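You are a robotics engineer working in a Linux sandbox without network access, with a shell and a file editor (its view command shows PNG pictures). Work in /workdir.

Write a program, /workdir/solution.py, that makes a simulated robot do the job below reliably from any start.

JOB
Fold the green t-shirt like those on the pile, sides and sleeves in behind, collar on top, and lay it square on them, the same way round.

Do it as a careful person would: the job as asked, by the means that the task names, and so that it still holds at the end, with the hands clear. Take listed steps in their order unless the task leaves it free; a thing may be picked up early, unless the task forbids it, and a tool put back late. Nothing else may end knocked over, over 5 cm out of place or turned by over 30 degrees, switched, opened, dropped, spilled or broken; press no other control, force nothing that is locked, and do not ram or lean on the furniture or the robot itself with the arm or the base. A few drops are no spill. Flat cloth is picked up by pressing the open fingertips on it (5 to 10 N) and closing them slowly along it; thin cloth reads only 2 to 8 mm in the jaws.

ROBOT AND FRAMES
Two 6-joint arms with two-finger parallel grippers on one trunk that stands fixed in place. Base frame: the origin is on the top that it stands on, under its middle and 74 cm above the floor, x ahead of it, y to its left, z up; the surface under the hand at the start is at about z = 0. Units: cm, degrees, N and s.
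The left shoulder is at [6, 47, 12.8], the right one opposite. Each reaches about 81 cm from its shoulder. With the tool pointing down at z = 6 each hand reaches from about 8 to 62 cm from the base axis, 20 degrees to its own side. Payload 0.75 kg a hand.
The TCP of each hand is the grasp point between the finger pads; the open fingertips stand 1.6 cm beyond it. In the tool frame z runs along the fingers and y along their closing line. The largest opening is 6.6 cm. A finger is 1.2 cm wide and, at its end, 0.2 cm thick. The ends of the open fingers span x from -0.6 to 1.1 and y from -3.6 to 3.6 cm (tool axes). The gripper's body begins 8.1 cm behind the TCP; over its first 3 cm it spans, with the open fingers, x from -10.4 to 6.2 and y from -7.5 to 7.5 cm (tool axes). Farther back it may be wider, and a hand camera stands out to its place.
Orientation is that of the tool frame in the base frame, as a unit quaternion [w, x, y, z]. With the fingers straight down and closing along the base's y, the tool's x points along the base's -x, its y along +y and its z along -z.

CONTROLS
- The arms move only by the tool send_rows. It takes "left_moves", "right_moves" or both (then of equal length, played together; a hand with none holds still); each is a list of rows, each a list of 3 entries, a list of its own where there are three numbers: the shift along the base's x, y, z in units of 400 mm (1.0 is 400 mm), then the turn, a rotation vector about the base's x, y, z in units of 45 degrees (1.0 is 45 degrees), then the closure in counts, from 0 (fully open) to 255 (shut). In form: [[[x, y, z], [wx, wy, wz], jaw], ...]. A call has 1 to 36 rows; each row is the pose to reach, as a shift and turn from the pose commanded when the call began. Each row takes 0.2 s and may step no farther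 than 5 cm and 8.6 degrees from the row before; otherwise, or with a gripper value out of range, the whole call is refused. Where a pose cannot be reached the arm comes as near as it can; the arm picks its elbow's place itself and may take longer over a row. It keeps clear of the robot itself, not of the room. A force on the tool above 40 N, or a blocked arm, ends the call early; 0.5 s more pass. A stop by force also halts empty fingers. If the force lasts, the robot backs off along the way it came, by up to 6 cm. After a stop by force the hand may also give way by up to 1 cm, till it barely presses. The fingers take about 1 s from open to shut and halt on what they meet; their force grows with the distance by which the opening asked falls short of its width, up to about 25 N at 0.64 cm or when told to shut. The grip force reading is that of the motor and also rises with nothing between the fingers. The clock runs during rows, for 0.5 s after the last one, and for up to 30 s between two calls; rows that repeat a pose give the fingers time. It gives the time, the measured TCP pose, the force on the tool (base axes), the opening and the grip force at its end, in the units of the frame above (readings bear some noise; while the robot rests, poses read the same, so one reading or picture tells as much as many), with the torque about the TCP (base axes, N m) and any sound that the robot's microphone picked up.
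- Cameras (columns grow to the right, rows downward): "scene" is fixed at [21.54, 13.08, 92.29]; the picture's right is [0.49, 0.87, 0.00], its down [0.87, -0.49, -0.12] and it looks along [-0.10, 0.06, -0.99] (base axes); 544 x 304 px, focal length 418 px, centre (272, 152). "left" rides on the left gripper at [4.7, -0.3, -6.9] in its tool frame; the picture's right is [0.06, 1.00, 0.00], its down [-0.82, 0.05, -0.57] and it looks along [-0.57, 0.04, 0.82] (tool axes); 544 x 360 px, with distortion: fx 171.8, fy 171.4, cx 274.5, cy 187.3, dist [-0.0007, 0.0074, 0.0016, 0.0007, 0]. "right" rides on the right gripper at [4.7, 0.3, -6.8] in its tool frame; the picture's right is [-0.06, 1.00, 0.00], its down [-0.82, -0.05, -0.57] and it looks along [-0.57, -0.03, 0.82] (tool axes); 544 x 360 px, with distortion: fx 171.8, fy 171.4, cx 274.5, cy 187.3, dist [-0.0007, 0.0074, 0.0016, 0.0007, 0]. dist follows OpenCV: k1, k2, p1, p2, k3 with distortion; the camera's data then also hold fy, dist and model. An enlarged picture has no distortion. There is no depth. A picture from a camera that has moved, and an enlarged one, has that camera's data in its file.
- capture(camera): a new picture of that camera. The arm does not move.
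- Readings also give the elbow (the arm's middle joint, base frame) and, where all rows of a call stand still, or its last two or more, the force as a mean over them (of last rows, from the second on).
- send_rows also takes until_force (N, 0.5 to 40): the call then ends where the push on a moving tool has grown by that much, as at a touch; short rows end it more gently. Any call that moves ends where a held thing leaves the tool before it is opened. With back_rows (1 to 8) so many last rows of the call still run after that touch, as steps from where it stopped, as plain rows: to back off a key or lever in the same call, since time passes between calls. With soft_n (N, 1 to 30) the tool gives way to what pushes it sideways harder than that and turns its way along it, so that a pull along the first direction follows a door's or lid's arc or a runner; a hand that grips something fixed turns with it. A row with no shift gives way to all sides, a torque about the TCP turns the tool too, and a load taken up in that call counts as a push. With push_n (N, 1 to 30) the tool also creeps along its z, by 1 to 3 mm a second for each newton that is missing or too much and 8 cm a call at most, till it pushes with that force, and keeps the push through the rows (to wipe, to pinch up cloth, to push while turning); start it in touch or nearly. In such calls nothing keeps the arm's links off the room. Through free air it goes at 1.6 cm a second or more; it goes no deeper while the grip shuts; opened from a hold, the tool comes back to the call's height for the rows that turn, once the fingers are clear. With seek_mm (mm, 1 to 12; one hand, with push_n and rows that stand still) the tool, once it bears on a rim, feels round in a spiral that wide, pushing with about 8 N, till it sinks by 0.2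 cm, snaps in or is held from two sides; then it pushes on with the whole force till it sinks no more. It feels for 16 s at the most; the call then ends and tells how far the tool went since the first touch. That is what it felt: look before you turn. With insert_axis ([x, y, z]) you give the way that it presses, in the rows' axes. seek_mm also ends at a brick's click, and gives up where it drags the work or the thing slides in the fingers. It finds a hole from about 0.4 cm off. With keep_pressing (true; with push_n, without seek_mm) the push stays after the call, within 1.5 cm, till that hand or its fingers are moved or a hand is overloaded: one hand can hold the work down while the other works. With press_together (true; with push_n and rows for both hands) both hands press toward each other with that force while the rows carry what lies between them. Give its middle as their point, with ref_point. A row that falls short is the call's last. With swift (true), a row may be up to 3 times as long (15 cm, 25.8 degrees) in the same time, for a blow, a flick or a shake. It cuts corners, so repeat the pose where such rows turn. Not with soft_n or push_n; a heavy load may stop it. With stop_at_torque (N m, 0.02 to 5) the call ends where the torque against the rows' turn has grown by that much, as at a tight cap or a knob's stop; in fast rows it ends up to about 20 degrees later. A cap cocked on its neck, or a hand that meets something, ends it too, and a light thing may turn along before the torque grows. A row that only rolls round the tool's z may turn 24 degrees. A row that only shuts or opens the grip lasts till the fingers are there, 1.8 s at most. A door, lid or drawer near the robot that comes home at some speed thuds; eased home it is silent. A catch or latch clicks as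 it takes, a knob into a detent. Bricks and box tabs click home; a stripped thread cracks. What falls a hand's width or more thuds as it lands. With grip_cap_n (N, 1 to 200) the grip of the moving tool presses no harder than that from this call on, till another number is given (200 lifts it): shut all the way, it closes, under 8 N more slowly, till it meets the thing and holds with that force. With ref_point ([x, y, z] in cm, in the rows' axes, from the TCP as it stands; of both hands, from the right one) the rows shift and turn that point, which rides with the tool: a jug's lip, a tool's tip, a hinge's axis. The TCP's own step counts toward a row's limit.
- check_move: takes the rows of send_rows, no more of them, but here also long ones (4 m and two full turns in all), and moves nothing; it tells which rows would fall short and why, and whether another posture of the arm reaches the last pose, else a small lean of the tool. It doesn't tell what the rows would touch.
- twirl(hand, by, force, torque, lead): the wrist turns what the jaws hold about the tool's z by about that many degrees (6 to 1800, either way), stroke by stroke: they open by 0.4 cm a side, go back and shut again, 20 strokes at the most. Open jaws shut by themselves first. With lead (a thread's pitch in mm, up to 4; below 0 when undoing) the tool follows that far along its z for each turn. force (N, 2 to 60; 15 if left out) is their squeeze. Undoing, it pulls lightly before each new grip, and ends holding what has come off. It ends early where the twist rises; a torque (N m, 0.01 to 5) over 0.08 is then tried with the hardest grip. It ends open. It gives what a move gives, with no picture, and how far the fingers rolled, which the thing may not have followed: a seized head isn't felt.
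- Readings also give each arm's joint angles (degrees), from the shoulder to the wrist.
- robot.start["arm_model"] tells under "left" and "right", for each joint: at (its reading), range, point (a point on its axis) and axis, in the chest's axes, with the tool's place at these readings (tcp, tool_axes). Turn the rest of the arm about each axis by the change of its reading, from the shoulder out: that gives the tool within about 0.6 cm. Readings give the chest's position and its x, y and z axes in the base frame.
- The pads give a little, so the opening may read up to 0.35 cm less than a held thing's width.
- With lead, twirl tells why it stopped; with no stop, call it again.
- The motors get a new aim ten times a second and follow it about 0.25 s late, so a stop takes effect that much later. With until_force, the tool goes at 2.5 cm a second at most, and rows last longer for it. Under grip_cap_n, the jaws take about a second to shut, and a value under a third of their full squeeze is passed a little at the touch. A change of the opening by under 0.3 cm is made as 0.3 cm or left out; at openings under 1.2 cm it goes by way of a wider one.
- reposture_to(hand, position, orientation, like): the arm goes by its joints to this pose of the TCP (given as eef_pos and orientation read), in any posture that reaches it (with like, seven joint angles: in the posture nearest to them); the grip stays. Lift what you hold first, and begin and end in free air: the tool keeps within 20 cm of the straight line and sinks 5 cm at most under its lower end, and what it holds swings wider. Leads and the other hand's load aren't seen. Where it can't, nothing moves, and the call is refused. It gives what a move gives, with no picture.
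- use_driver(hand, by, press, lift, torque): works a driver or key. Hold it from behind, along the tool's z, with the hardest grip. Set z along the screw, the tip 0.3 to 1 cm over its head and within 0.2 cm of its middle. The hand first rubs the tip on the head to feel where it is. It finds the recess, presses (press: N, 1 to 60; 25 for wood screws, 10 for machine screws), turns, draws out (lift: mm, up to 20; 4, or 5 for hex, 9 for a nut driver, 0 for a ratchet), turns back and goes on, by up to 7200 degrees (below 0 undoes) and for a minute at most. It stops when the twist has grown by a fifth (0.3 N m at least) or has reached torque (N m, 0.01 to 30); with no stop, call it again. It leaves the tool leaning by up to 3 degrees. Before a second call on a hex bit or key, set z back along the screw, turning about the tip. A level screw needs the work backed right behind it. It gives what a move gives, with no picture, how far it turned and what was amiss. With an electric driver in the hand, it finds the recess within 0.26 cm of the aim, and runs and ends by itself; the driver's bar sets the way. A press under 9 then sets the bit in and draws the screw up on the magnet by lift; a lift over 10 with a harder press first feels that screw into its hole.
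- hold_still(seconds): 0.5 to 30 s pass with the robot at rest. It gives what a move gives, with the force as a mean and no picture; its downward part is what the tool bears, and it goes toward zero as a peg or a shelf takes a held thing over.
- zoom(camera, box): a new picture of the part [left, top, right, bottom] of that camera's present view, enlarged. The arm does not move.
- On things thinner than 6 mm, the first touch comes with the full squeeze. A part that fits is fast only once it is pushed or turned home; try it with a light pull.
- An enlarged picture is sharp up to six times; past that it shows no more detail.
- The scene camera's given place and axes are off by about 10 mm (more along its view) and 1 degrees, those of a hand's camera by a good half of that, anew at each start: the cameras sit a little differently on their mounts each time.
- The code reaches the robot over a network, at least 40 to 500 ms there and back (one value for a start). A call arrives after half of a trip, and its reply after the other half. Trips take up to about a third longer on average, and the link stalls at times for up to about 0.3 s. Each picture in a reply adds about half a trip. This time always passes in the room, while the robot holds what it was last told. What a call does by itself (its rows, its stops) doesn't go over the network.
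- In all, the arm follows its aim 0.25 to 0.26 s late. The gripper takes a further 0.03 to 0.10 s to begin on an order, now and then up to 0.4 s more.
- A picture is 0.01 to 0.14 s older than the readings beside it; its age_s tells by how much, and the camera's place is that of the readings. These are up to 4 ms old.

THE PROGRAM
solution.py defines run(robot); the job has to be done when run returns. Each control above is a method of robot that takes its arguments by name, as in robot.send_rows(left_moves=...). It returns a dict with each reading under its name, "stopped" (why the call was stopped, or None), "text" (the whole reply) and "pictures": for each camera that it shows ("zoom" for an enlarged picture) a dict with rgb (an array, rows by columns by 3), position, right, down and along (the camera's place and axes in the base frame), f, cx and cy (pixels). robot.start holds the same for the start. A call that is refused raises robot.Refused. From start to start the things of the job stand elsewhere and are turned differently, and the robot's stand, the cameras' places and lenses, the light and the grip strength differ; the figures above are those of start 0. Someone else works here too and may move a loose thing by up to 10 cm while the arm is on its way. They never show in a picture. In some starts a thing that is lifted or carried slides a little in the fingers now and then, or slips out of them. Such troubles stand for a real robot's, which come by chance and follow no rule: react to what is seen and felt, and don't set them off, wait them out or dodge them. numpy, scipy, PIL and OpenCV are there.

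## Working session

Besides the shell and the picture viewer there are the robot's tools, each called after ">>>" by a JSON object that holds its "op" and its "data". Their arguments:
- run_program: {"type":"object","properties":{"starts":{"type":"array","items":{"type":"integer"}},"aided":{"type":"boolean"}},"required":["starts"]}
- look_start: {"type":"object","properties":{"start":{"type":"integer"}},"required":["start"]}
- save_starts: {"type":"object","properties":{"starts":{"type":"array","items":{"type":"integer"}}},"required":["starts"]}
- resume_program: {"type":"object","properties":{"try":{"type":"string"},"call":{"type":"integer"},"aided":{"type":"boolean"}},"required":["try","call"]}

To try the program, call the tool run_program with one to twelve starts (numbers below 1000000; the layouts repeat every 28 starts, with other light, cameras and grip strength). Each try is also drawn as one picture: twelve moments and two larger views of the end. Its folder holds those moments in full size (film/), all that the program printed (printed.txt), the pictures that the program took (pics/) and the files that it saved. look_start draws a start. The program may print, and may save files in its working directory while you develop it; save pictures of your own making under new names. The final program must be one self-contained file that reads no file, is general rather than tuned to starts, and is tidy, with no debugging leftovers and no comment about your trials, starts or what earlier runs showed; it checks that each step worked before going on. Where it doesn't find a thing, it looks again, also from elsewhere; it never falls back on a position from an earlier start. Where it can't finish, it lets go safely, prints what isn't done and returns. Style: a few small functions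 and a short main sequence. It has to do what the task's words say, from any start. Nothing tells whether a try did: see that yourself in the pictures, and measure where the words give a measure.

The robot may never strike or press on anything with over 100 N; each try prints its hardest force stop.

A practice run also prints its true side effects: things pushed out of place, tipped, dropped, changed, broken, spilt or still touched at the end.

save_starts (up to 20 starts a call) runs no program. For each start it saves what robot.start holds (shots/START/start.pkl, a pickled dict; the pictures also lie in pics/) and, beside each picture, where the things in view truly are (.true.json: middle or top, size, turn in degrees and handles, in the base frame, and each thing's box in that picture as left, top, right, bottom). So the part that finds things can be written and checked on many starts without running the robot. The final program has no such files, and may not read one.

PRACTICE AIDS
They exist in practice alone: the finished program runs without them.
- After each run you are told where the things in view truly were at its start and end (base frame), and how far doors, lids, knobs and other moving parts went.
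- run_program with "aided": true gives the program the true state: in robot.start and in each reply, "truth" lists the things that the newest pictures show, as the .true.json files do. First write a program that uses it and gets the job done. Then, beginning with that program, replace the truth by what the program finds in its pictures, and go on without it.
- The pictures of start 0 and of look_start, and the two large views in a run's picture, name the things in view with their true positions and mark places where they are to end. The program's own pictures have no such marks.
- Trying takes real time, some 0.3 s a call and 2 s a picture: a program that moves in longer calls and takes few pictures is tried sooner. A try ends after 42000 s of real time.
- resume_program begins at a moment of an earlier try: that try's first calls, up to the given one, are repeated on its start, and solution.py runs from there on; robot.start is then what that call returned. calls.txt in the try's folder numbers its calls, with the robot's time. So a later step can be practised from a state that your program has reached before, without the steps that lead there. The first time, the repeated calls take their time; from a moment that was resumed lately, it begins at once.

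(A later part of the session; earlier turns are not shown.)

```bash
cd /workdir; ls; ls runs | tail -30; cat build.sh; wc -l src/*; cat src/a_head.py src/y_variants.py
```

```text
__pycache__
build.sh
dev
pics
runs
shots
solution.py
src
start0
tools
view
009_start3
009_start4
009_start5
009_start6
009_start7
009_start9
010_start1
010_start13
010_start15
010_start2
010_start20
010_start22
010_start3
010_start4
010_start5
010_start6
010_start7
010_start9
011_start0
011_start10
011_start11
011_start12
011_start14
011_start16
011_start19
011_start23
011_start24
011_start25
011_start27
011_start8
#!/bin/bash
# ./build.sh dev | final
cd /workdir
if [ "$1" = final ]; then cat src/[a-e]_*.py | grep -v '#DBG' > ${2:-solution.py}; else cat src/[a-z]_*.py > ${2:-solution.py}; fi
python3 -m py_compile ${2:-solution.py} && wc -l ${2:-solution.py}
  109 src/a_head.py
  167 src/b_vision.py
  104 src/c_find.py
  192 src/d_motion.py
  178 src/e_steps.py
   17 src/y_variants.py
   54 src/z_dbg.py
  821 total
"""Fold the heaped green t-shirt like those on the pile and lay it square on them.

The shirt is hung by a sleeve, spread front up between that sleeve and the opposite hem,
hung by one side and laid in an S so that both sides end up behind, and then taken by its
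middle and drawn onto the pile, which rolls the hem half under.
"""
import re
from collections import namedtuple

import cv2
import numpy as np
from scipy.ndimage import map_coordinates
from scipy.optimize import least_squares
from scipy.spatial.transform import Rotation

HANDS = ('left', 'right')
SHOULDER = {'left': np.array([6, 47, 12.8]), 'right': np.array([6, -47, 12.8])}
UPPER_ARM, FOREARM, HAND_LENGTH = 30.59, 30.0, 19.97
DOWN = Rotation.from_matrix(np.diag([-1., 1, -1]))
FINGERTIP = np.array([0.72, 0.12, 1.6])     # corner of a shut fingertip that its camera sees
FULL_OPENING = 6.6

CELL = 0.25                                 # top views of the table, in cm
ORIGIN = np.array([-18., -56.])
GRID = ORIGIN + CELL * np.dstack(np.mgrid[:320, :500])
PILE_TOP = 4.1

NARROW = 4.4                                # opening that gathers a small pleat
HEM_FLAP, SHOULDER_FLAP = 6.8, 5.8          # where the side fold leaves the hem's corner and the neck
DIAGONAL, SIDE = 48, 43                     # spans of the hands, from the hem to the sleeve and to the shoulder
WIDTH, FOLD_AT = 21, 24                     # cloth between the side folds, and above the cross fold
FOLD_BACK = 9.8                             # the fingertips end this far behind the pile's middle
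CROSS = {'left': (-15, 30), 'right': (45, 30)}
CROSS_OPENING, INSET, FORCE, CARRY_HEIGHT, SHOVE, LINE_TWIST = 4.4, 2.8, 6, 15, 0, 0
PARK = {'left': np.array([30, 52, 24, -50, 0, 0.]), 'right': np.array([40, -47, 20, 0, 0, 0.])}

Oblong = namedtuple("Oblong", "middle up length width sticks_out")


class Failed(Exception):
    """A step did not work."""


class Hidden(Failed):
    """A picture does not show what is wanted."""


# ---------------------------------------------------------------- geometry

def unit(v):
    return np.asarray(v, float) / np.linalg.norm(v)


def heading(angle):
    return np.array([np.cos(np.radians(angle)), np.sin(np.radians(angle))])


def bearing(v):
    return np.degrees(np.arctan2(v[1], v[0]))


def wrap(angle, period=360):
    return (angle + period / 2) % period - period / 2


def left_of(v):
    return np.array([-v[1], v[0]])


def pose(xy, z, yaw, lean=0, towards=0):
    """x, y, z, the turn about the vertical, and the lean of the fingers towards x and y."""
    return np.r_[xy[:2], z, yaw, lean * heading(towards)]


def rotation(p):
    p = np.asarray(p, float)
    lean = np.stack([p[..., 5], -p[..., 4], 0 * p[..., 3]], -1)
    return (Rotation.from_rotvec(lean, degrees=True)
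            * Rotation.from_rotvec(p[..., 3:4] * [0, 0, 1], degrees=True) * DOWN)


def read_pose(reply, hand, near_yaw=0):
    turn = Rotation.from_quat(np.roll(reply[hand + '_orientation'], -1))
    fingers = turn.apply([0, 0, 1])
    p = pose(reply[hand + '_eef_pos'], reply[hand + '_eef_pos'][2], 0,
             np.degrees(np.arccos(np.clip(-fingers[2], -1, 1))), bearing(fingers))
    p[3] = near_yaw + wrap(bearing((rotation(p).inv() * turn).apply([1, 0, 0])) * -1 - near_yaw)
    return p


def in_reach(hand, poses, spare=0.0):
    """Whether the wrist is near enough to the shoulder and not bent too far."""
    fingers = rotation(poses).apply([0, 0, 1])
    wrist = poses[..., :3] - SHOULDER[hand] - HAND_LENGTH * fingers
    span, out = np.linalg.norm(wrist, axis=-1), np.linalg.norm(wrist[..., :2], axis=-1)
    corner = (UPPER_ARM ** 2 + span ** 2 - FOREARM ** 2) / (2 * UPPER_ARM * span)
    rise = np.arctan2(wrist[..., 2], out) + np.arccos(np.clip(corner, -1, 1))
    elbow = UPPER_ARM * np.stack([np.cos(rise) * wrist[..., 0] / out,
                                  np.cos(rise) * wrist[..., 1] / out, np.sin(rise)], -1)
    bend = np.degrees(np.arccos(np.clip(((wrist - elbow) * fingers).sum(-1) / FOREARM, -1, 1)))
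    return (span < 59.3 - spare) & (bend < 122) & (np.degrees(rise) > 11.7 + 5 * spare)


def eased(hand, p):
    """The pose with the fingers leaning away from the shoulder as far as reach asks."""
    away = np.r_[0, 0, 0, 0, unit((p[:3] - SHOULDER[hand])[:2])]
    choices = p + np.arange(0, 121, 1.5)[:, None] * away
    return choices[np.argmax(in_reach(hand, choices))]


ALONG = dict(CROSS={'left': (-15, 30), 'right': (45, 30)}, INSET=2.8)
ACROSS = dict(CROSS={'left': (90, -18), 'right': (90, 30)}, INSET=2.2)
VARIANTS = {
    1: dict(ALONG, CARRY_HEIGHT=11, SIDE=42),
    2: dict(ALONG, CARRY_HEIGHT=22, FORCE=12),
    3: dict(ACROSS, CARRY_HEIGHT=11),
    4: dict(ACROSS, CARRY_HEIGHT=22, SIDE=42, INSET=1.2),
    5: dict(ALONG, CARRY_HEIGHT=15, SHOVE=2, LINE_TWIST=20),
    6: dict(ACROSS, CARRY_HEIGHT=15, INSET=1.2, FORCE=12, LINE_TWIST=20),
    7: dict(ALONG, CARRY_HEIGHT=15, CROSS_OPENING=6.6, INSET=3.3),
    9: dict(ACROSS, CARRY_HEIGHT=15, SIDE=42, CROSS_OPENING=6.6, INSET=2.3),
    12: dict(ALONG, CARRY_HEIGHT=22, INSET=2.0, SHOVE=2),
    25: dict(ACROSS, CARRY_HEIGHT=11, INSET=1.2),
    23: dict(ALONG, CARRY_HEIGHT=11, SIDE=44, FORCE=12, INSET=2.0, LINE_TWIST=20),
    22: dict(ACROSS, CARRY_HEIGHT=22, SIDE=44, FORCE=12, LINE_TWIST=20),
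}
```

```bash
cd /workdir; cat src/d_motion.py src/e_steps.py
```

```text
# ---------------------------------------------------------------- moving

def rows_needed(start, goal, step, turn):
    shift = np.linalg.norm((goal - start)[:, :3], axis=1)
    angle = np.maximum(np.degrees((rotation(goal) * rotation(start).inv()).magnitude()), abs(goal - start)[:, 3])
    return max(1, int(np.ceil(max(shift.max() / step, angle.max() / turn))))


def tips_at(p):
    """The pose that puts the lowest edge of the fingertips at the place of this one."""
    turn = rotation(p)
    edge = 0.25 - 0.85 * np.clip(turn.apply([1, 0, 0])[2] / 0.1, -1, 1)
    return p - np.r_[turn.apply([edge, 0, FINGERTIP[2]]), 0, 0, 0]


def shifted(p, xy=(0, 0), z=0):
    return p + np.r_[xy, z, 0, 0, 0]


class Arms:
    """Both arms. A leg of a move is a dict with a pose for each moving hand, and maybe step or rows."""

    def __init__(self, robot):
        self.robot, self.reading = robot, robot.start
        self.aim = {hand: read_pose(robot.start, hand) for hand in HANDS}
        self.closure = dict.fromkeys(HANDS, 0)
        self.mount = dict.fromkeys(HANDS)
        self.holding, self.scene_offsets = set(), []

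    def at(self, hand):
        return read_pose(self.reading, hand, self.aim[hand][3])

    def opening(self, hand):
        return self.reading[hand + '_gripper_width']

    def plan(self, legs, swift=False):
        hands, pace = [h for h in HANDS if any(h in leg for leg in legs)], 3 if swift else 1
        track = [np.array([self.aim[h] for h in hands])]
        goal = track[0]
        for leg in legs:
            start, goal = goal, np.array([leg.get(h, p) for h, p in zip(hands, goal)])
            count = max(leg.get('rows', 1), rows_needed(start, goal, leg.get('step', 4.8 * pace), 7.8 * pace))
            for row in np.linspace(start, goal, count + 1)[1:]:
                row = np.array([eased(h, p) for h, p in zip(hands, row)])
                track += list(np.linspace(track[-1], row, rows_needed(track[-1], row, 4.9 * pace, 8.4 * pace) + 1)[1:])
        return [dict(zip(hands, row)) for row in track[1:]]

    def moves(self, rows):
        return {h + '_moves': [[((row[h] - self.aim[h])[:3] / 40).tolist(),
                                ((rotation(row[h]) * rotation(self.aim[h]).inv()).as_rotvec(degrees=True) / 45).tolist(),
                                self.closure[h]] for row in rows] for h in rows[0]}

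    def can(self, *legs):
        """Whether the arms reach these legs and keep clear of the robot."""
        rows = self.plan(legs, swift=True)
        return 'fall short' not in self.robot.check_move(**self.moves(rows[-36:]))['text']

    def move(self, *legs, trust=0.6, swift=False):
        """Plays the legs. The soft arms trail; trust is the share of that which later moves make up for."""
        rows = self.plan(legs, swift)
        for _ in range(8 + len(rows) // 36):
            self.reading = self.robot.send_rows(**self.moves(rows[:36]), swift=swift)
            short = re.search(r'as far as the arm can: row (\d+)', self.reading['text'])
            done = int(short[1]) if short else 36
            self.aim.update(rows[:done][-1])
            share = 1 if short or self.reading['stopped'] else trust * (done >= len(rows))
            self.aim.update({h: self.aim[h] + share * (self.at(h) - self.aim[h]) for h in rows[0]})
            lost = {h for h in self.holding if self.opening(h) < 0.05}
            self.holding -= lost
            if lost or self.reading['stopped']:
                raise Failed('the cloth slipped from the fingers' if lost else self.reading['stopped'])
            if done >= len(rows):
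                return
            rows = self.plan(rows[done:], swift)
        raise Failed('the arms do not get there')

    def set_jaws(self, hands, opening, now=True):
        """Opens or shuts the fingers, at once or during the next move."""
        self.holding -= set(hands)
        self.closure.update(dict.fromkeys(hands, round(255 * (1 - opening / FULL_OPENING))))
        if now:
            self.move({h: self.aim[h] for h in hands}, trust=0)

    def press_and_shut(self, hands, force):
        """Presses the fingertips straight down and shuts them."""
        moves = self.moves([{h: self.aim[h] for h in hands}] * 8)
        for rows in moves.values():
            rows[-1][2] = 255
        self.reading = self.robot.send_rows(**moves, push_n=force, insert_axis=[0, 0, -1])
        self.closure.update(dict.fromkeys(hands, 255))
        self.aim.update({h: self.at(h) for h in hands})

    def picture(self, camera):
        picture = dict(self.robot.capture(camera=camera)['pictures'][camera])
        picture.update(colour_masks(picture['rgb']))
        if camera in HANDS:
            at, opening = self.at(camera), self.opening(camera)
            if self.mount[camera] is None and opening > 4:
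                self.mount[camera] = mount_error(picture, at, opening)
            if self.mount[camera] is not None:
                picture['position'] = picture['position'] + rotation(at).apply(self.mount[camera])
            picture['tips'] = at[:3] + rotation(at).apply(fingertips(opening))
        return picture


def park(arms, *hands):
    """Takes open hands up and out of the scene camera's way."""
    arms.set_jaws(hands, FULL_OPENING, now=False)
    up = {h: shifted(arms.aim[h], (max(0, 20 - arms.aim[h][0]) / 2, 0), max(0, 20 - arms.aim[h][2])) for h in hands}
    arms.move(up, {h: PARK[h] for h in hands})


def overlook(hand, spot):
    """A pose from which the hand's camera sees a spot from high up."""
    x, side = np.clip(spot[0] - 4, 4, 36), np.sign(SHOULDER[hand][1])
    nearest = abs(SHOULDER[hand][1]) - np.sqrt(36 ** 2 - (x - SHOULDER[hand][0]) ** 2)
    return pose((x, side * max(side * spot[1], nearest, 15)), 40, 0)


def survey(arms, find, hand, spot, thing='shirt', z=0.5):
    """A view and what is found in it: the scene camera's or, where that is blocked, a hand's."""
    view = View(arms.picture('scene'), thing, z, arms.scene_offsets)
    for aside in (0, -7, 7):
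        try:
            return view, find(view)
        except Hidden:
            seen = GRID[view.patch]
            spot = seen.mean(0) if len(seen) * CELL ** 2 > 150 else spot
        arms.set_jaws([hand], FULL_OPENING, now=False)
        arms.move({hand: shifted(arms.aim[hand], z=max(0, 20 - arms.aim[hand][2]))},
                  {hand: overlook(hand, np.add(spot, (aside, 0)))})
        view = View(arms.picture(hand), thing, z)
    return view, find(view)


def choose(arms, options):
    """For each hand the first of its poses that it can come down to, next to the hand before it."""
    chosen = {}
    for hand, poses in options.items():
        for p in poses:
            trial = {**chosen, hand: p}
            if arms.can(*[{h: shifted(q, z=z) for h, q in trial.items()} for z in (7, -1.2)]):
                chosen = trial
                break
        else:
            raise Failed(f'the {hand} hand cannot get there')
    return chosen


def line_up(arms, view, places, options):
    """Hovers over places in a view and returns the poses that meet them; options(hand, xy) gives those that do."""
    offsets = {h: view.expected_offset(h, xy) for h, xy in places.items()}
    for height, search in ((7, 7 if view.offsets else 11), (3, 3)):
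        poses = choose(arms, {h: options(h, xy - offsets[h]) for h, xy in places.items()})
        far = any(np.linalg.norm((arms.aim[h] - p)[:2]) > 12 for h, p in poses.items())
        arms.move(*[{h: shifted(p, z=z) for h, p in poses.items()} for z in [height + 8] * far + [height]])
        for hand in places:
            offset, agreement = register(view, arms.picture(hand), offsets[hand], search)
            poses[hand], offsets[hand] = shifted(poses[hand], offsets[hand] - offset), offset
            say('REG', hand, height, offset.round(1), round(agreement, 2)) #DBG
    view.offsets += [(h, xy, offsets[h]) for h, xy in places.items()]
    return poses


def grip_poses(hand, xy, yaw, lean):
    """Poses with both fingertips on the table at xy, those nearest to the wanted yaw and lean first."""
    options = [(turn, tilt) for turn in range(-60, 61, 15) for tilt in range(-30, 49, 6)]
    for turn, tilt in sorted(options, key=lambda o: 1.2 * abs(o[0]) + abs(o[1] - lean)):
        p = tips_at(pose(xy, 0, yaw + turn, tilt, yaw + turn))
        if in_reach(hand, np.array([shifted(p, z=-1), shifted(p, z=3)]), spare=0.7).all():
            yield p


def pinch(arms, view, grips, opening, thickness, force=6, above=1.0):
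    """Picks the cloth up at places in a view; grips gives each hand's place, yaw and lean."""
    arms.set_jaws(grips, opening, now=False)
    poses = line_up(arms, view, {h: grip[0] for h, grip in grips.items()},
                    lambda hand, xy: grip_poses(hand, xy, *grips[hand][1:]))
    arms.move({'step': 1, **{h: shifted(p, z=above) for h, p in poses.items()}})
    arms.press_and_shut(grips, force)
    say('GRASP', {h: (p.round(1).tolist(), (arms.at(h) - p)[:3].round(1).tolist(), arms.opening(h)) for h, p in poses.items()}) #DBG
    if min(map(arms.opening, grips)) < thickness:
        return None
    arms.holding |= set(grips)
    return poses


def release(arms, hands, opening=FULL_OPENING):
    """Opens the fingers and draws them up out of the cloth."""
    arms.set_jaws(hands, opening)
    arms.move({h: shifted(arms.aim[h], -4 * rotation(arms.aim[h]).apply([0, 0, 1])[:2], 8) for h in hands})

# ---------------------------------------------------------------- the steps

def both(x, z, y, span, lean=0, **options):
    """A leg that holds the cloth between the hands, which lean away from their shoulders."""
    leg = dict(options)
    for hand, side in zip(HANDS, (1, -1)):
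        xy = np.array([x, y + side * span / 2])
        leg[hand] = pose(xy, z, -90 * side, lean, bearing(xy - SHOULDER[hand][:2]))
    return leg


def take_sleeve(arms):
    """The left hand takes the sleeve that sticks out of the heap."""
    for _ in range(4):
        view, (tip, out) = survey(arms, find_tip, 'left', (16, 14), z=1.5)
        if pinch(arms, view, {'left': (tip - 2.5 * out, bearing(-out), 0)}, FULL_OPENING, 0.15):
            return
        release(arms, ['left'])
        park(arms, 'left')
    raise Failed('the sleeve could not be picked up')


def lay_in_line(arms, attempt):
    """Hangs the shirt from the left hand and draws it out along the table."""
    twist = (0, 30, -30, 55, 0)[attempt] + LINE_TWIST
    top = pose((35, -6), 61, -60 + twist)
    if attempt:
        arms.move({'left': pose((36, 30), 42, -90), 'right': PARK['right']}, {'left': pose((30, 14), 62, -90)})
        arms.move(*[{'left': pose((30, 14 + 12 * (k % 2)), 62 - 10 * (k % 2), -90)} for k in range(1, 7)], swift=True)
        way = []
    else:
        way = [shifted(arms.aim['left'], (4, 0), 16), pose((24, 10), 40, -40)]
    legs = [{'left': p} for p in way + [top]] + [{'rows': 3}]
    arms.move(*legs, *[{'left': pose(p, p[2], yaw)} for *p, yaw in
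                       ((36, 8, 51, twist - 70), (37, 28, 39, twist - 80), (38, 47, 22, twist / 2 - 90), (38, 59, 5, -90))])


def take_hem(arms):
    """The right hand takes the hem near the corner that hangs lowest from the held sleeve."""
    for attempt in range(5):
        lay_in_line(arms, attempt)
        for _ in range(2):
            try:
                view, (corner, along) = survey(arms, lambda v: find_hem(v, arms.at('left')[:2]), 'right', (34, 10))
            except Failed as trouble:
                print(trouble)
                break
            spot = corner + HEM_FLAP * along - 1.7 * left_of(along)
            if pinch(arms, view, {'right': (spot, bearing(along) - 90, 0)}, NARROW, 0.2):
                return
            release(arms, ['right'])
            park(arms, 'right')
    raise Failed('the hem could not be picked up')


def spread(arms):
    """Hangs the shirt between sleeve and hem, draws it flat and lets go of the sleeve."""
    arms.move(both(40, 18, 26, DIAGONAL - 2), both(51, 36, 14, DIAGONAL, 35), {'rows': 2},
              both(42, 27, 13, DIAGONAL, 10), both(30, 16, 10, DIAGONAL),
              {'left': pose((14, 32), 4, -90), 'right': pose((14, 32 - DIAGONAL), 9.5, 90)})
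    release(arms, ['left'])
    arms.move({'left': pose((24, 40), 20, -90)}, {'left': PARK['left']})


def take_shoulder(arms):
    for _ in range(3):
        view, (neck, along) = survey(arms, find_shoulder, 'left', (34, 15))
        spot = neck + SHOULDER_FLAP * along - 1.5 * left_of(along)
        if pinch(arms, view, {'left': (spot, wrap(bearing(along) + 45) - 135, 0)}, NARROW, 0.2):
            return
        release(arms, ['left'])
        park(arms, 'left')
    raise Failed('the shoulder could not be picked up')


def fold_sides(arms, hem_y):
    """Hangs the shirt by one fold line and lays it down in an S, so that both sides lie behind."""
    y, near = hem_y + 1.7 + SIDE / 2, 15.5
    arms.move(both(36, 24, y, SIDE - 3), both(47, 45, y, SIDE, 20), {'rows': 3}, trust=0)
    snap(arms, 'scene', 'sidehang') #DBG
    arms.move(both(47, 35, y, SIDE, 20), both(26, 30.5, y, SIDE), both(19.5, WIDTH + 3.5, y, SIDE, step=3),
              both(near, WIDTH + 2.2, y, SIDE, step=3), both(near + 0.5 * WIDTH, 0.6 * WIDTH + 2, y, SIDE, step=3),
              both(near + 0.85 * WIDTH, 0.25 * WIDTH + 2.4, y, SIDE, step=3),
              both(near + WIDTH, 3, y, SIDE, step=2), trust=0)
    release(arms, HANDS, NARROW)
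    park(arms, *HANDS)


def release_poses(hand, xy, yaw):
    """Poses with the fingertips just over the pile, leaning ever more to keep clear of the robot."""
    leans = ((20, -90), (35, -120), (45, -140), (55, -150)) if hand == 'left' else ((0, 0), (15, -90), (30, -90))
    for turn in (0, 20, 40, 60):
        for lean, towards in leans:
            yield tips_at(eased(hand, pose(xy, PILE_TOP + 1, yaw + turn, lean, towards)))


def carry_path(start, up, pile):
    """The way of the fold's middle from the strip onto the pile, and the bearing of what trails it."""
    entry, end = pile.middle + 12 * pile.up, pile.middle - FOLD_BACK * pile.up
    t = np.linspace(0, 1, 30)[:, None]
    curve = (start * (1 - t) ** 3 + 3 * t * (1 - t) ** 2 * (start - 14 * up)
             + 3 * t ** 2 * (1 - t) * (entry + 14 * pile.up) + t ** 3 * entry)
    points = np.vstack([start + 10 * up, curve, end])
    way = np.r_[0, np.cumsum(np.linalg.norm(np.diff(points, axis=0), axis=1))] - 10
    gone = np.linspace(0, way[-1], int(way[-1] / 3))
    here, behind = (np.column_stack([np.interp(s, way, c) for c in points.T]) for s in (gone, gone - 10))
    return here, bearing((behind - here).T), gone


def carry(arms, grips, drops, strip, pile):
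    """Lifts the pinched middle of the strip and draws it onto the pile, the hem half rolling under."""
    start = (grips['left'] + grips['right'])[:2] / 2
    span = np.linalg.norm((grips['left'] - grips['right'])[:2])
    path, trail, gone = carry_path(start, strip.up, pile)
    z = np.minimum(np.minimum(CARRY_HEIGHT, CARRY_HEIGHT / 2 + 1.5 * gone), PILE_TOP + 2.6 + 0.62 * (gone[-1] - gone))
    share = np.clip(gone / (gone[-1] - 10), 0, 1)[:, None]
    tracks = {}
    for hand, side in zip(HANDS, (1, -1)):
        plain = np.column_stack([path + side * span / 2 * heading(trail + 90).T, z, np.zeros((len(z), 3))])
        first = (grips[hand] - plain[0]) * [1, 1, 0, 1, 1, 1]
        tracks[hand] = plain + (1 - share) * first + share * (drops[hand] - plain[-1])
    legs = [{'step': 3.5, **{h: tracks[h][k] for h in HANDS}} for k in range(len(z))]
    arms.move(*legs[:len(legs) // 2], trust=0.3); snap(arms, 'scene', 'carry'); legs = legs[len(legs) // 2:] #DBG
    arms.move(*legs)
    arms.move(drops)


def lay_on_pile(arms):
    strip_view, strip = survey(arms, find_folded, 'left', (28, 16), z=1)
    say('STRIP', strip) #DBG
    pile_view, pile = survey(arms, find_pile, 'right', (16, -22), 'pile', PILE_TOP - 0.6)
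    say('PILE', pile) #DBG
    half = strip.width / 2 - INSET
    fold = strip.middle + (strip.length / 2 - FOLD_AT) * strip.up
    end = pile.middle - FOLD_BACK * pile.up
    places = {h: (fold + s * half * left_of(strip.up), end + s * half * left_of(pile.up)) for h, s in zip(HANDS, (1, -1))}
    yaw = {h: CROSS[h][0] - 90 + bearing(pile.up) for h in HANDS}
    arms.set_jaws(HANDS, CROSS_OPENING, now=False)
    arms.move({'left': pose((26, -2), 22, yaw['left']), 'right': pose((28, -32), 22, yaw['right'])})
    drops = line_up(arms, pile_view, {h: places[h][1] for h in HANDS}, lambda hand, xy: release_poses(hand, xy, yaw[hand]))
    say('DROPS', {h: p.round().tolist() for h, p in drops.items()}) #DBG
    arms.move({h: shifted(p, (8, 0), 12) for h, p in drops.items()})
    grips = pinch(arms, strip_view, {h: (places[h][0], CROSS[h][0] + bearing(strip.up) - 90, CROSS[h][1]) for h in HANDS},
                  CROSS_OPENING, 0.1, FORCE, above=1.5)
    if not grips:
        raise Failed('the strip could not be picked up')
    snap(arms, 'scene', 'pinched') #DBG
    shift = sum(pile_view.expected_offset(h, end) for h in HANDS) / 2
    carry(arms, grips, drops, strip, pile._replace(middle=pile.middle - shift))
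    snap(arms, 'scene', 'placed') #DBG
    arms.set_jaws(HANDS, 3)
    arms.move({h: shifted(arms.aim[h], -SHOVE * pile.up, 0.6) for h in HANDS},
              {h: shifted(arms.aim[h], -SHOVE * pile.up - 4 * rotation(arms.aim[h]).apply([0, 0, 1])[:2], 8) for h in HANDS},
              {h: shifted(arms.aim[h], (12, 0), 15) for h in HANDS},
              {'left': pose((30, 14), 28, -50), 'right': pose((36, -38), 26, 0)})
    park(arms, *HANDS)


def run(robot):
    arms = Arms(robot)
    try:
        park(arms, *HANDS)
        for hand in HANDS:
            arms.picture(hand)
        view, pile = survey(arms, find_pile, 'right', (16, -22), 'pile', PILE_TOP - 0.6)
        park(arms, 'right')
        edge = GRID[view.patch & (GRID[..., 0] > 12), 1].max(initial=-20)
        take_sleeve(arms)
        take_hem(arms)
        spread(arms)
        take_shoulder(arms)
        fold_sides(arms, np.clip(edge - view.expected_offset('right', pile.middle)[1] + 1.5, -12, -3))
        lay_on_pile(arms)
        snap(arms, 'scene', 'end') #DBG
    except Failed as trouble:
        say('FAILED', trouble); snap(arms, 'scene', 'failed') #DBG
        print('Not done:', trouble)
```

>>> {"op": "run_program", "data": {"starts": [1,2,3,4,5,6,7,9,12,22,23,25], "aided": true}}

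```text
start 1: the program ran to its end; ended at 100 s after 61 calls; force stops 1, the hardest at 44 N; side effects: none; picture: runs/012_start1/film.png
truly, at the start (base frame, cm): green t-shirt middle [12.4, 19.2, 2.6], its own corners (two of the hem, then the upper outer ends) [[15.8, 14.4, 0.6], [10.7, 15.9, 0.2], [15.4, 20.9, 0.1], [-1.8, 15.9, 0.7]], the middle of its top edge [7.7, 22.3, 0.2], 20% lying open; folded yellow t-shirt middle [6.1, -25.1, 3.1], turned -77.0 degrees; folded red t-shirt middle [7.4, -25.0, 1.0], turned -80.0 degrees
truly, at the end (base frame, cm): green t-shirt middle [27.1, 11.6, 0.7], its own corners (two of the hem, then the upper outer ends) [[24.7, -13.1, 0.2], [32.5, -13.8, 0.2], [24.1, 23.0, 0.5], [33.2, 22.1, 0.3]], the middle of its top edge [27.3, 33.2, 0.2], 51% lying open; folded yellow t-shirt middle [6.2, -25.2, 3.1], turned -79.0 degrees; folded red t-shirt middle [7.5, -25.0, 1.0], turned -80.0 degrees
Not done: stopped in row 1 (left hand): the arm was blocked (hand on the other arm); the commanded pose is now the measured one

start 2: the program ran to its end; ended at 114 s after 76 calls; force stops 0; side effects: child tee is still touched; picture: runs/012_start2/film.png
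truly, at the start (base frame, cm): green t-shirt middle [15.2, 17.7, 2.6], its own corners (two of the hem, then the upper outer ends) [[17.6, 12.2, 0.6], [12.8, 14.8, 0.2], [18.5, 18.7, 0.1], [0.6, 17.4, 0.7]], the middle of its top edge [11.3, 21.6, 0.2], 20% lying open; folded yellow t-shirt middle [13.8, -23.0, 3.1], turned -80.0 degrees; folded red t-shirt middle [15.1, -22.9, 1.0], turned -83.0 degrees
truly, at the end (base frame, cm): green t-shirt middle [35.4, -7.5, 11.1], its own corners (two of the hem, then the upper outer ends) [[31.9, -8.1, 0.2], [40.4, -11.2, 0.2], [40.1, -5.8, 4.8], [35.8, -9.0, 4.3]], the middle of its top edge [37.6, -4.2, 1.2], 15% lying open; folded yellow t-shirt middle [13.8, -23.0, 3.1], turned -80.0 degrees; folded red t-shirt middle [15.1, -22.9, 1.0], turned -83.0 degrees
Not done: stopped in row 6 (left hand): the arm was blocked (hand on the other arm); the commanded pose is now the measured one

start 3: the program ran to its end; ended at 98 s after 61 calls; force stops 0; side effects: none; picture: runs/012_start3/film.png
truly, at the start (base frame, cm): green t-shirt middle [20.1, 19.0, 2.6], its own corners (two of the hem, then the upper outer ends) [[23.3, 13.9, 0.6], [18.2, 15.8, 0.2], [23.3, 20.5, 0.1], [5.7, 16.5, 0.7]], the middle of its top edge [15.7, 22.3, 0.2], 20% lying open; folded yellow t-shirt middle [13.9, -25.1, 3.1], turned -90.0 degrees; folded red t-shirt middle [14.8, -26.0, 1.0], turned -93.0 degrees
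truly, at the end (base frame, cm): green t-shirt middle [28.1, 13.5, 0.7], its own corners (two of the hem, then the upper outer ends) [[25.5, -11.3, 0.2], [34.7, -11.6, 0.2], [24.8, 25.2, 0.5], [34.3, 25.1, 0.1]], the middle of its top edge [26.9, 35.1, 0.2], 53% lying open; folded yellow t-shirt middle [13.9, -25.1, 3.1], turned -90.0 degrees; folded red t-shirt middle [14.8, -26.0, 1.0], turned -93.0 degrees
Not done: the right hand cannot get there

start 4: the program ran to its end; ended at 131 s after 82 calls; force stops 0; side effects: child tee is still touched; picture: runs/012_start4/film.png
truly, at the start (base frame, cm): green t-shirt middle [17.2, 16.9, 2.6], its own corners (two of the hem, then the upper outer ends) [[20.2, 11.7, 0.6], [15.2, 13.7, 0.2], [20.4, 18.3, 0.1], [2.8, 14.9, 0.7]], the middle of its top edge [12.9, 20.4, 0.2], 20% lying open; folded yellow t-shirt middle [14.2, -25.5, 3.1], turned -104.0 degrees
truly, at the end (base frame, cm): green t-shirt middle [14.7, -26.1, 5.2], its own corners (two of the hem, then the upper outer ends) [[20.2, -15.6, 3.9], [25.2, -35.6, 0.7], [21.7, -35.3, 4.4], [24.5, -21.4, 4.9]], the middle of its top edge [25.1, -30.5, 2.7], 30% lying open; folded yellow t-shirt middle [12.2, -25.0, 3.1], turned -104.0 degrees

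start 5: the program ran to its end; ended at 125 s after 82 calls; force stops 0; side effects: none; picture: runs/012_start5/film.png
truly, at the start (base frame, cm): green t-shirt middle [22.3, 19.6, 2.6], its own corners (two of the hem, then the upper outer ends) [[24.4, 14.0, 0.6], [19.8, 16.9, 0.2], [25.7, 20.5, 0.1], [7.7, 20.0, 0.7]], the middle of its top edge [18.6, 23.8, 0.2], 20% lying open; folded yellow t-shirt middle [17.0, -21.8, 3.1], turned -61.0 degrees; folded red t-shirt middle [18.3, -21.9, 1.0], turned -63.0 degrees
truly, at the end (base frame, cm): green t-shirt middle [17.5, -23.4, 5.4], its own corners (two of the hem, then the upper outer ends) [[26.3, -11.5, 5.1], [29.5, -24.1, 5.3], [23.7, -21.5, 5.4], [21.6, -26.1, 4.6]], the middle of its top edge [26.5, -17.3, 5.7], 28% lying open; folded yellow t-shirt middle [15.6, -22.7, 3.1], turned -61.0 degrees; folded red t-shirt middle [17.2, -22.5, 1.0], turned -63.0 degrees

start 6: the program ran to its end; ended at 141 s after 80 calls; force stops 0; side effects: none; picture: runs/012_start6/film.png
truly, at the start (base frame, cm): green t-shirt middle [20.8, 15.9, 2.6], its own corners (two of the hem, then the upper outer ends) [[20.9, 10.0, 0.6], [17.5, 14.2, 0.2], [24.3, 15.6, 0.1], [7.2, 21.2, 0.7]], the middle of its top edge [18.7, 21.1, 0.2], 21% lying open; folded yellow t-shirt middle [16.4, -23.8, 3.1], turned -106.0 degrees; folded red t-shirt middle [17.2, -25.0, 1.0], turned -108.0 degrees
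truly, at the end (base frame, cm): green t-shirt middle [16.4, -24.7, 5.1], its own corners (two of the hem, then the upper outer ends) [[27.2, -20.2, 3.9], [24.9, -31.4, 2.5], [19.8, -24.9, 5.2], [21.4, -30.3, 5.1]], the middle of its top edge [26.2, -29.8, 1.4], 30% lying open; folded yellow t-shirt middle [12.8, -22.8, 3.1], turned -108.0 degrees

start 7: the program ran to its end; ended at 105 s after 38 calls; force stops 0; side effects: child tee is still touched; picture: runs/012_start7/film.png
truly, at the start (base frame, cm): green t-shirt middle [21.0, 11.6, 2.6], its own corners (two of the hem, then the upper outer ends) [[20.9, 5.6, 0.6], [17.7, 9.9, 0.2], [24.5, 11.2, 0.1], [7.6, 17.4, 0.7]], the middle of its top edge [19.1, 16.8, 0.2], 20% lying open; folded yellow t-shirt middle [14.2, -24.4, 3.1], turned -115.0 degrees; folded red t-shirt middle [14.7, -25.0, 1.0], turned -118.0 degrees
truly, at the end (base frame, cm): green t-shirt middle [36.9, 31.9, 1.3], its own corners (two of the hem, then the upper outer ends) [[37.2, 24.8, 0.9], [30.1, 14.9, 0.2], [44.1, 11.4, 0.1], [38.1, 61.2, 6.4]], the middle of its top edge [37.6, 35.7, 1.8], 44% lying open; folded yellow t-shirt middle [14.2, -24.4, 3.1], turned -115.0 degrees; folded red t-shirt middle [14.7, -25.0, 1.0], turned -118.0 degrees
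the hem does not lie flat
the hem does not lie flat
the hem does not lie flat
the hem does not lie flat
the hem does not lie flat
Not done: the hem could not be picked up

start 9: the program ran to its end; ended at 136 s after 78 calls; force stops 0; side effects: child tee is still touched; picture: runs/012_start9/film.png
truly, at the start (base frame, cm): green t-shirt middle [15.3, 11.5, 2.6], its own corners (two of the hem, then the upper outer ends) [[15.1, 5.5, 0.6], [12.0, 9.9, 0.2], [18.8, 11.0, 0.1], [2.0, 17.4, 0.7]], the middle of its top edge [13.5, 16.7, 0.2], 21% lying open; folded yellow t-shirt middle [11.1, -21.7, 3.1], turned -109.0 degrees
truly, at the end (base frame, cm): green t-shirt middle [33.4, -5.0, 5.2], its own corners (two of the hem, then the upper outer ends) [[23.9, -11.0, 0.2], [35.8, -21.1, 0.1], [32.6, -2.2, 0.7], [36.3, -6.9, 0.1]], the middle of its top edge [37.8, 6.4, 0.2], 29% lying open; folded yellow t-shirt middle [11.1, -21.7, 3.1], turned -109.0 degrees
the hem does not lie flat
Not done: stopped in row 12 (right hand): the arm was blocked (hand on the other arm); the commanded pose is now the measured one

start 12: the program ran to its end; ended at 133 s after 80 calls; force stops 0; side effects: child tee is still touched; picture: runs/012_start12/film.png
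truly, at the start (base frame, cm): green t-shirt middle [20.7, 11.2, 2.6], its own corners (two of the hem, then the upper outer ends) [[25.1, 7.0, 0.6], [19.7, 7.6, 0.2], [23.4, 13.4, 0.1], [7.4, 5.1, 0.7]], the middle of its top edge [15.6, 13.3, 0.2], 20% lying open; folded yellow t-shirt middle [20.1, -22.4, 3.1], turned -73.0 degrees; folded red t-shirt middle [21.5, -22.1, 1.0], turned -75.0 degrees
truly, at the end (base frame, cm): green t-shirt middle [33.0, 0.9, 10.6], its own corners (two of the hem, then the upper outer ends) [[29.0, -0.8, 0.2], [37.2, -4.2, 0.5], [40.3, 1.6, 2.3], [30.7, 1.3, 3.6]], the middle of its top edge [34.9, 3.8, 0.2], 14% lying open; folded yellow t-shirt middle [20.1, -22.4, 3.1], turned -73.0 degrees; folded red t-shirt middle [21.5, -22.1, 1.0], turned -75.0 degrees
Not done: the arms do not get there

start 22: the program ran to its end; ended at 147 s after 83 calls; force stops 0; side effects: child tee is still touched; picture: runs/012_start22/film.png
truly, at the start (base frame, cm): green t-shirt middle [17.1, 15.3, 2.6], its own corners (two of the hem, then the upper outer ends) [[19.0, 9.6, 0.6], [14.5, 12.6, 0.2], [20.5, 16.1, 0.1], [2.5, 16.2, 0.7]], the middle of its top edge [13.6, 19.6, 0.2], 21% lying open; folded yellow t-shirt middle [4.8, -24.3, 3.1], turned -90.0 degrees; folded red t-shirt middle [5.8, -25.1, 1.0], turned -92.0 degrees
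truly, at the end (base frame, cm): green t-shirt middle [4.1, -26.2, 5.2], its own corners (two of the hem, then the upper outer ends) [[13.6, -20.3, 5.0], [13.6, -38.9, 1.4], [13.7, -31.4, 4.9], [10.4, -24.7, 4.8]], the middle of its top edge [16.4, -25.3, 3.9], 30% lying open

start 23: the program ran to its end; ended at 102 s after 65 calls; force stops 0; side effects: none; picture: runs/012_start23/film.png
truly, at the start (base frame, cm): green t-shirt middle [20.2, 9.8, 2.6], its own corners (two of the hem, then the upper outer ends) [[22.7, 4.4, 0.6], [17.9, 6.8, 0.2], [23.5, 10.9, 0.1], [5.6, 9.0, 0.7]], the middle of its top edge [16.1, 13.6, 0.2], 20% lying open; folded yellow t-shirt middle [21.0, -22.3, 3.1], turned -62.0 degrees; folded red t-shirt middle [22.3, -22.5, 1.0], turned -65.0 degrees
truly, at the end (base frame, cm): green t-shirt middle [27.4, 19.2, 0.8], its own corners (two of the hem, then the upper outer ends) [[20.0, -5.1, 0.2], [32.7, -4.6, 0.2], [21.8, 30.1, 1.3], [26.7, 23.6, 0.1]], the middle of its top edge [27.6, 40.7, 0.2], 52% lying open; folded yellow t-shirt middle [21.0, -22.3, 3.1], turned -62.0 degrees; folded red t-shirt middle [22.3, -22.5, 1.0], turned -65.0 degrees
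Not done: the right hand cannot get there

start 25: the program ran to its end; ended at 127 s after 118 calls; force stops 0; side effects: child tee is still touched; picture: runs/012_start25/film.png
truly, at the start (base frame, cm): green t-shirt middle [13.8, 14.1, 2.6], its own corners (two of the hem, then the upper outer ends) [[17.2, 9.3, 0.6], [12.1, 10.8, 0.2], [16.8, 15.8, 0.1], [-0.4, 10.8, 0.7]], the middle of its top edge [9.1, 17.2, 0.2], 21% lying open
truly, at the end (base frame, cm): green t-shirt middle [14.4, -24.4, 4.3], its own corners (two of the hem, then the upper outer ends) [[18.0, -22.2, 0.1], [13.9, -28.6, 0.2], [18.7, -21.0, 3.1], [18.7, -30.5, 2.0]], the middle of its top edge [27.0, -24.2, 0.2], 26% lying open; folded yellow t-shirt middle [1.4, -23.4, 3.1], turned -94.0 degrees; folded red t-shirt middle [2.3, -24.6, 1.0], turned -96.0 degrees
Not done: stopped in row 15 (right hand): the arm was blocked (upper arm on something outside); the commanded pose is now the measured one
```

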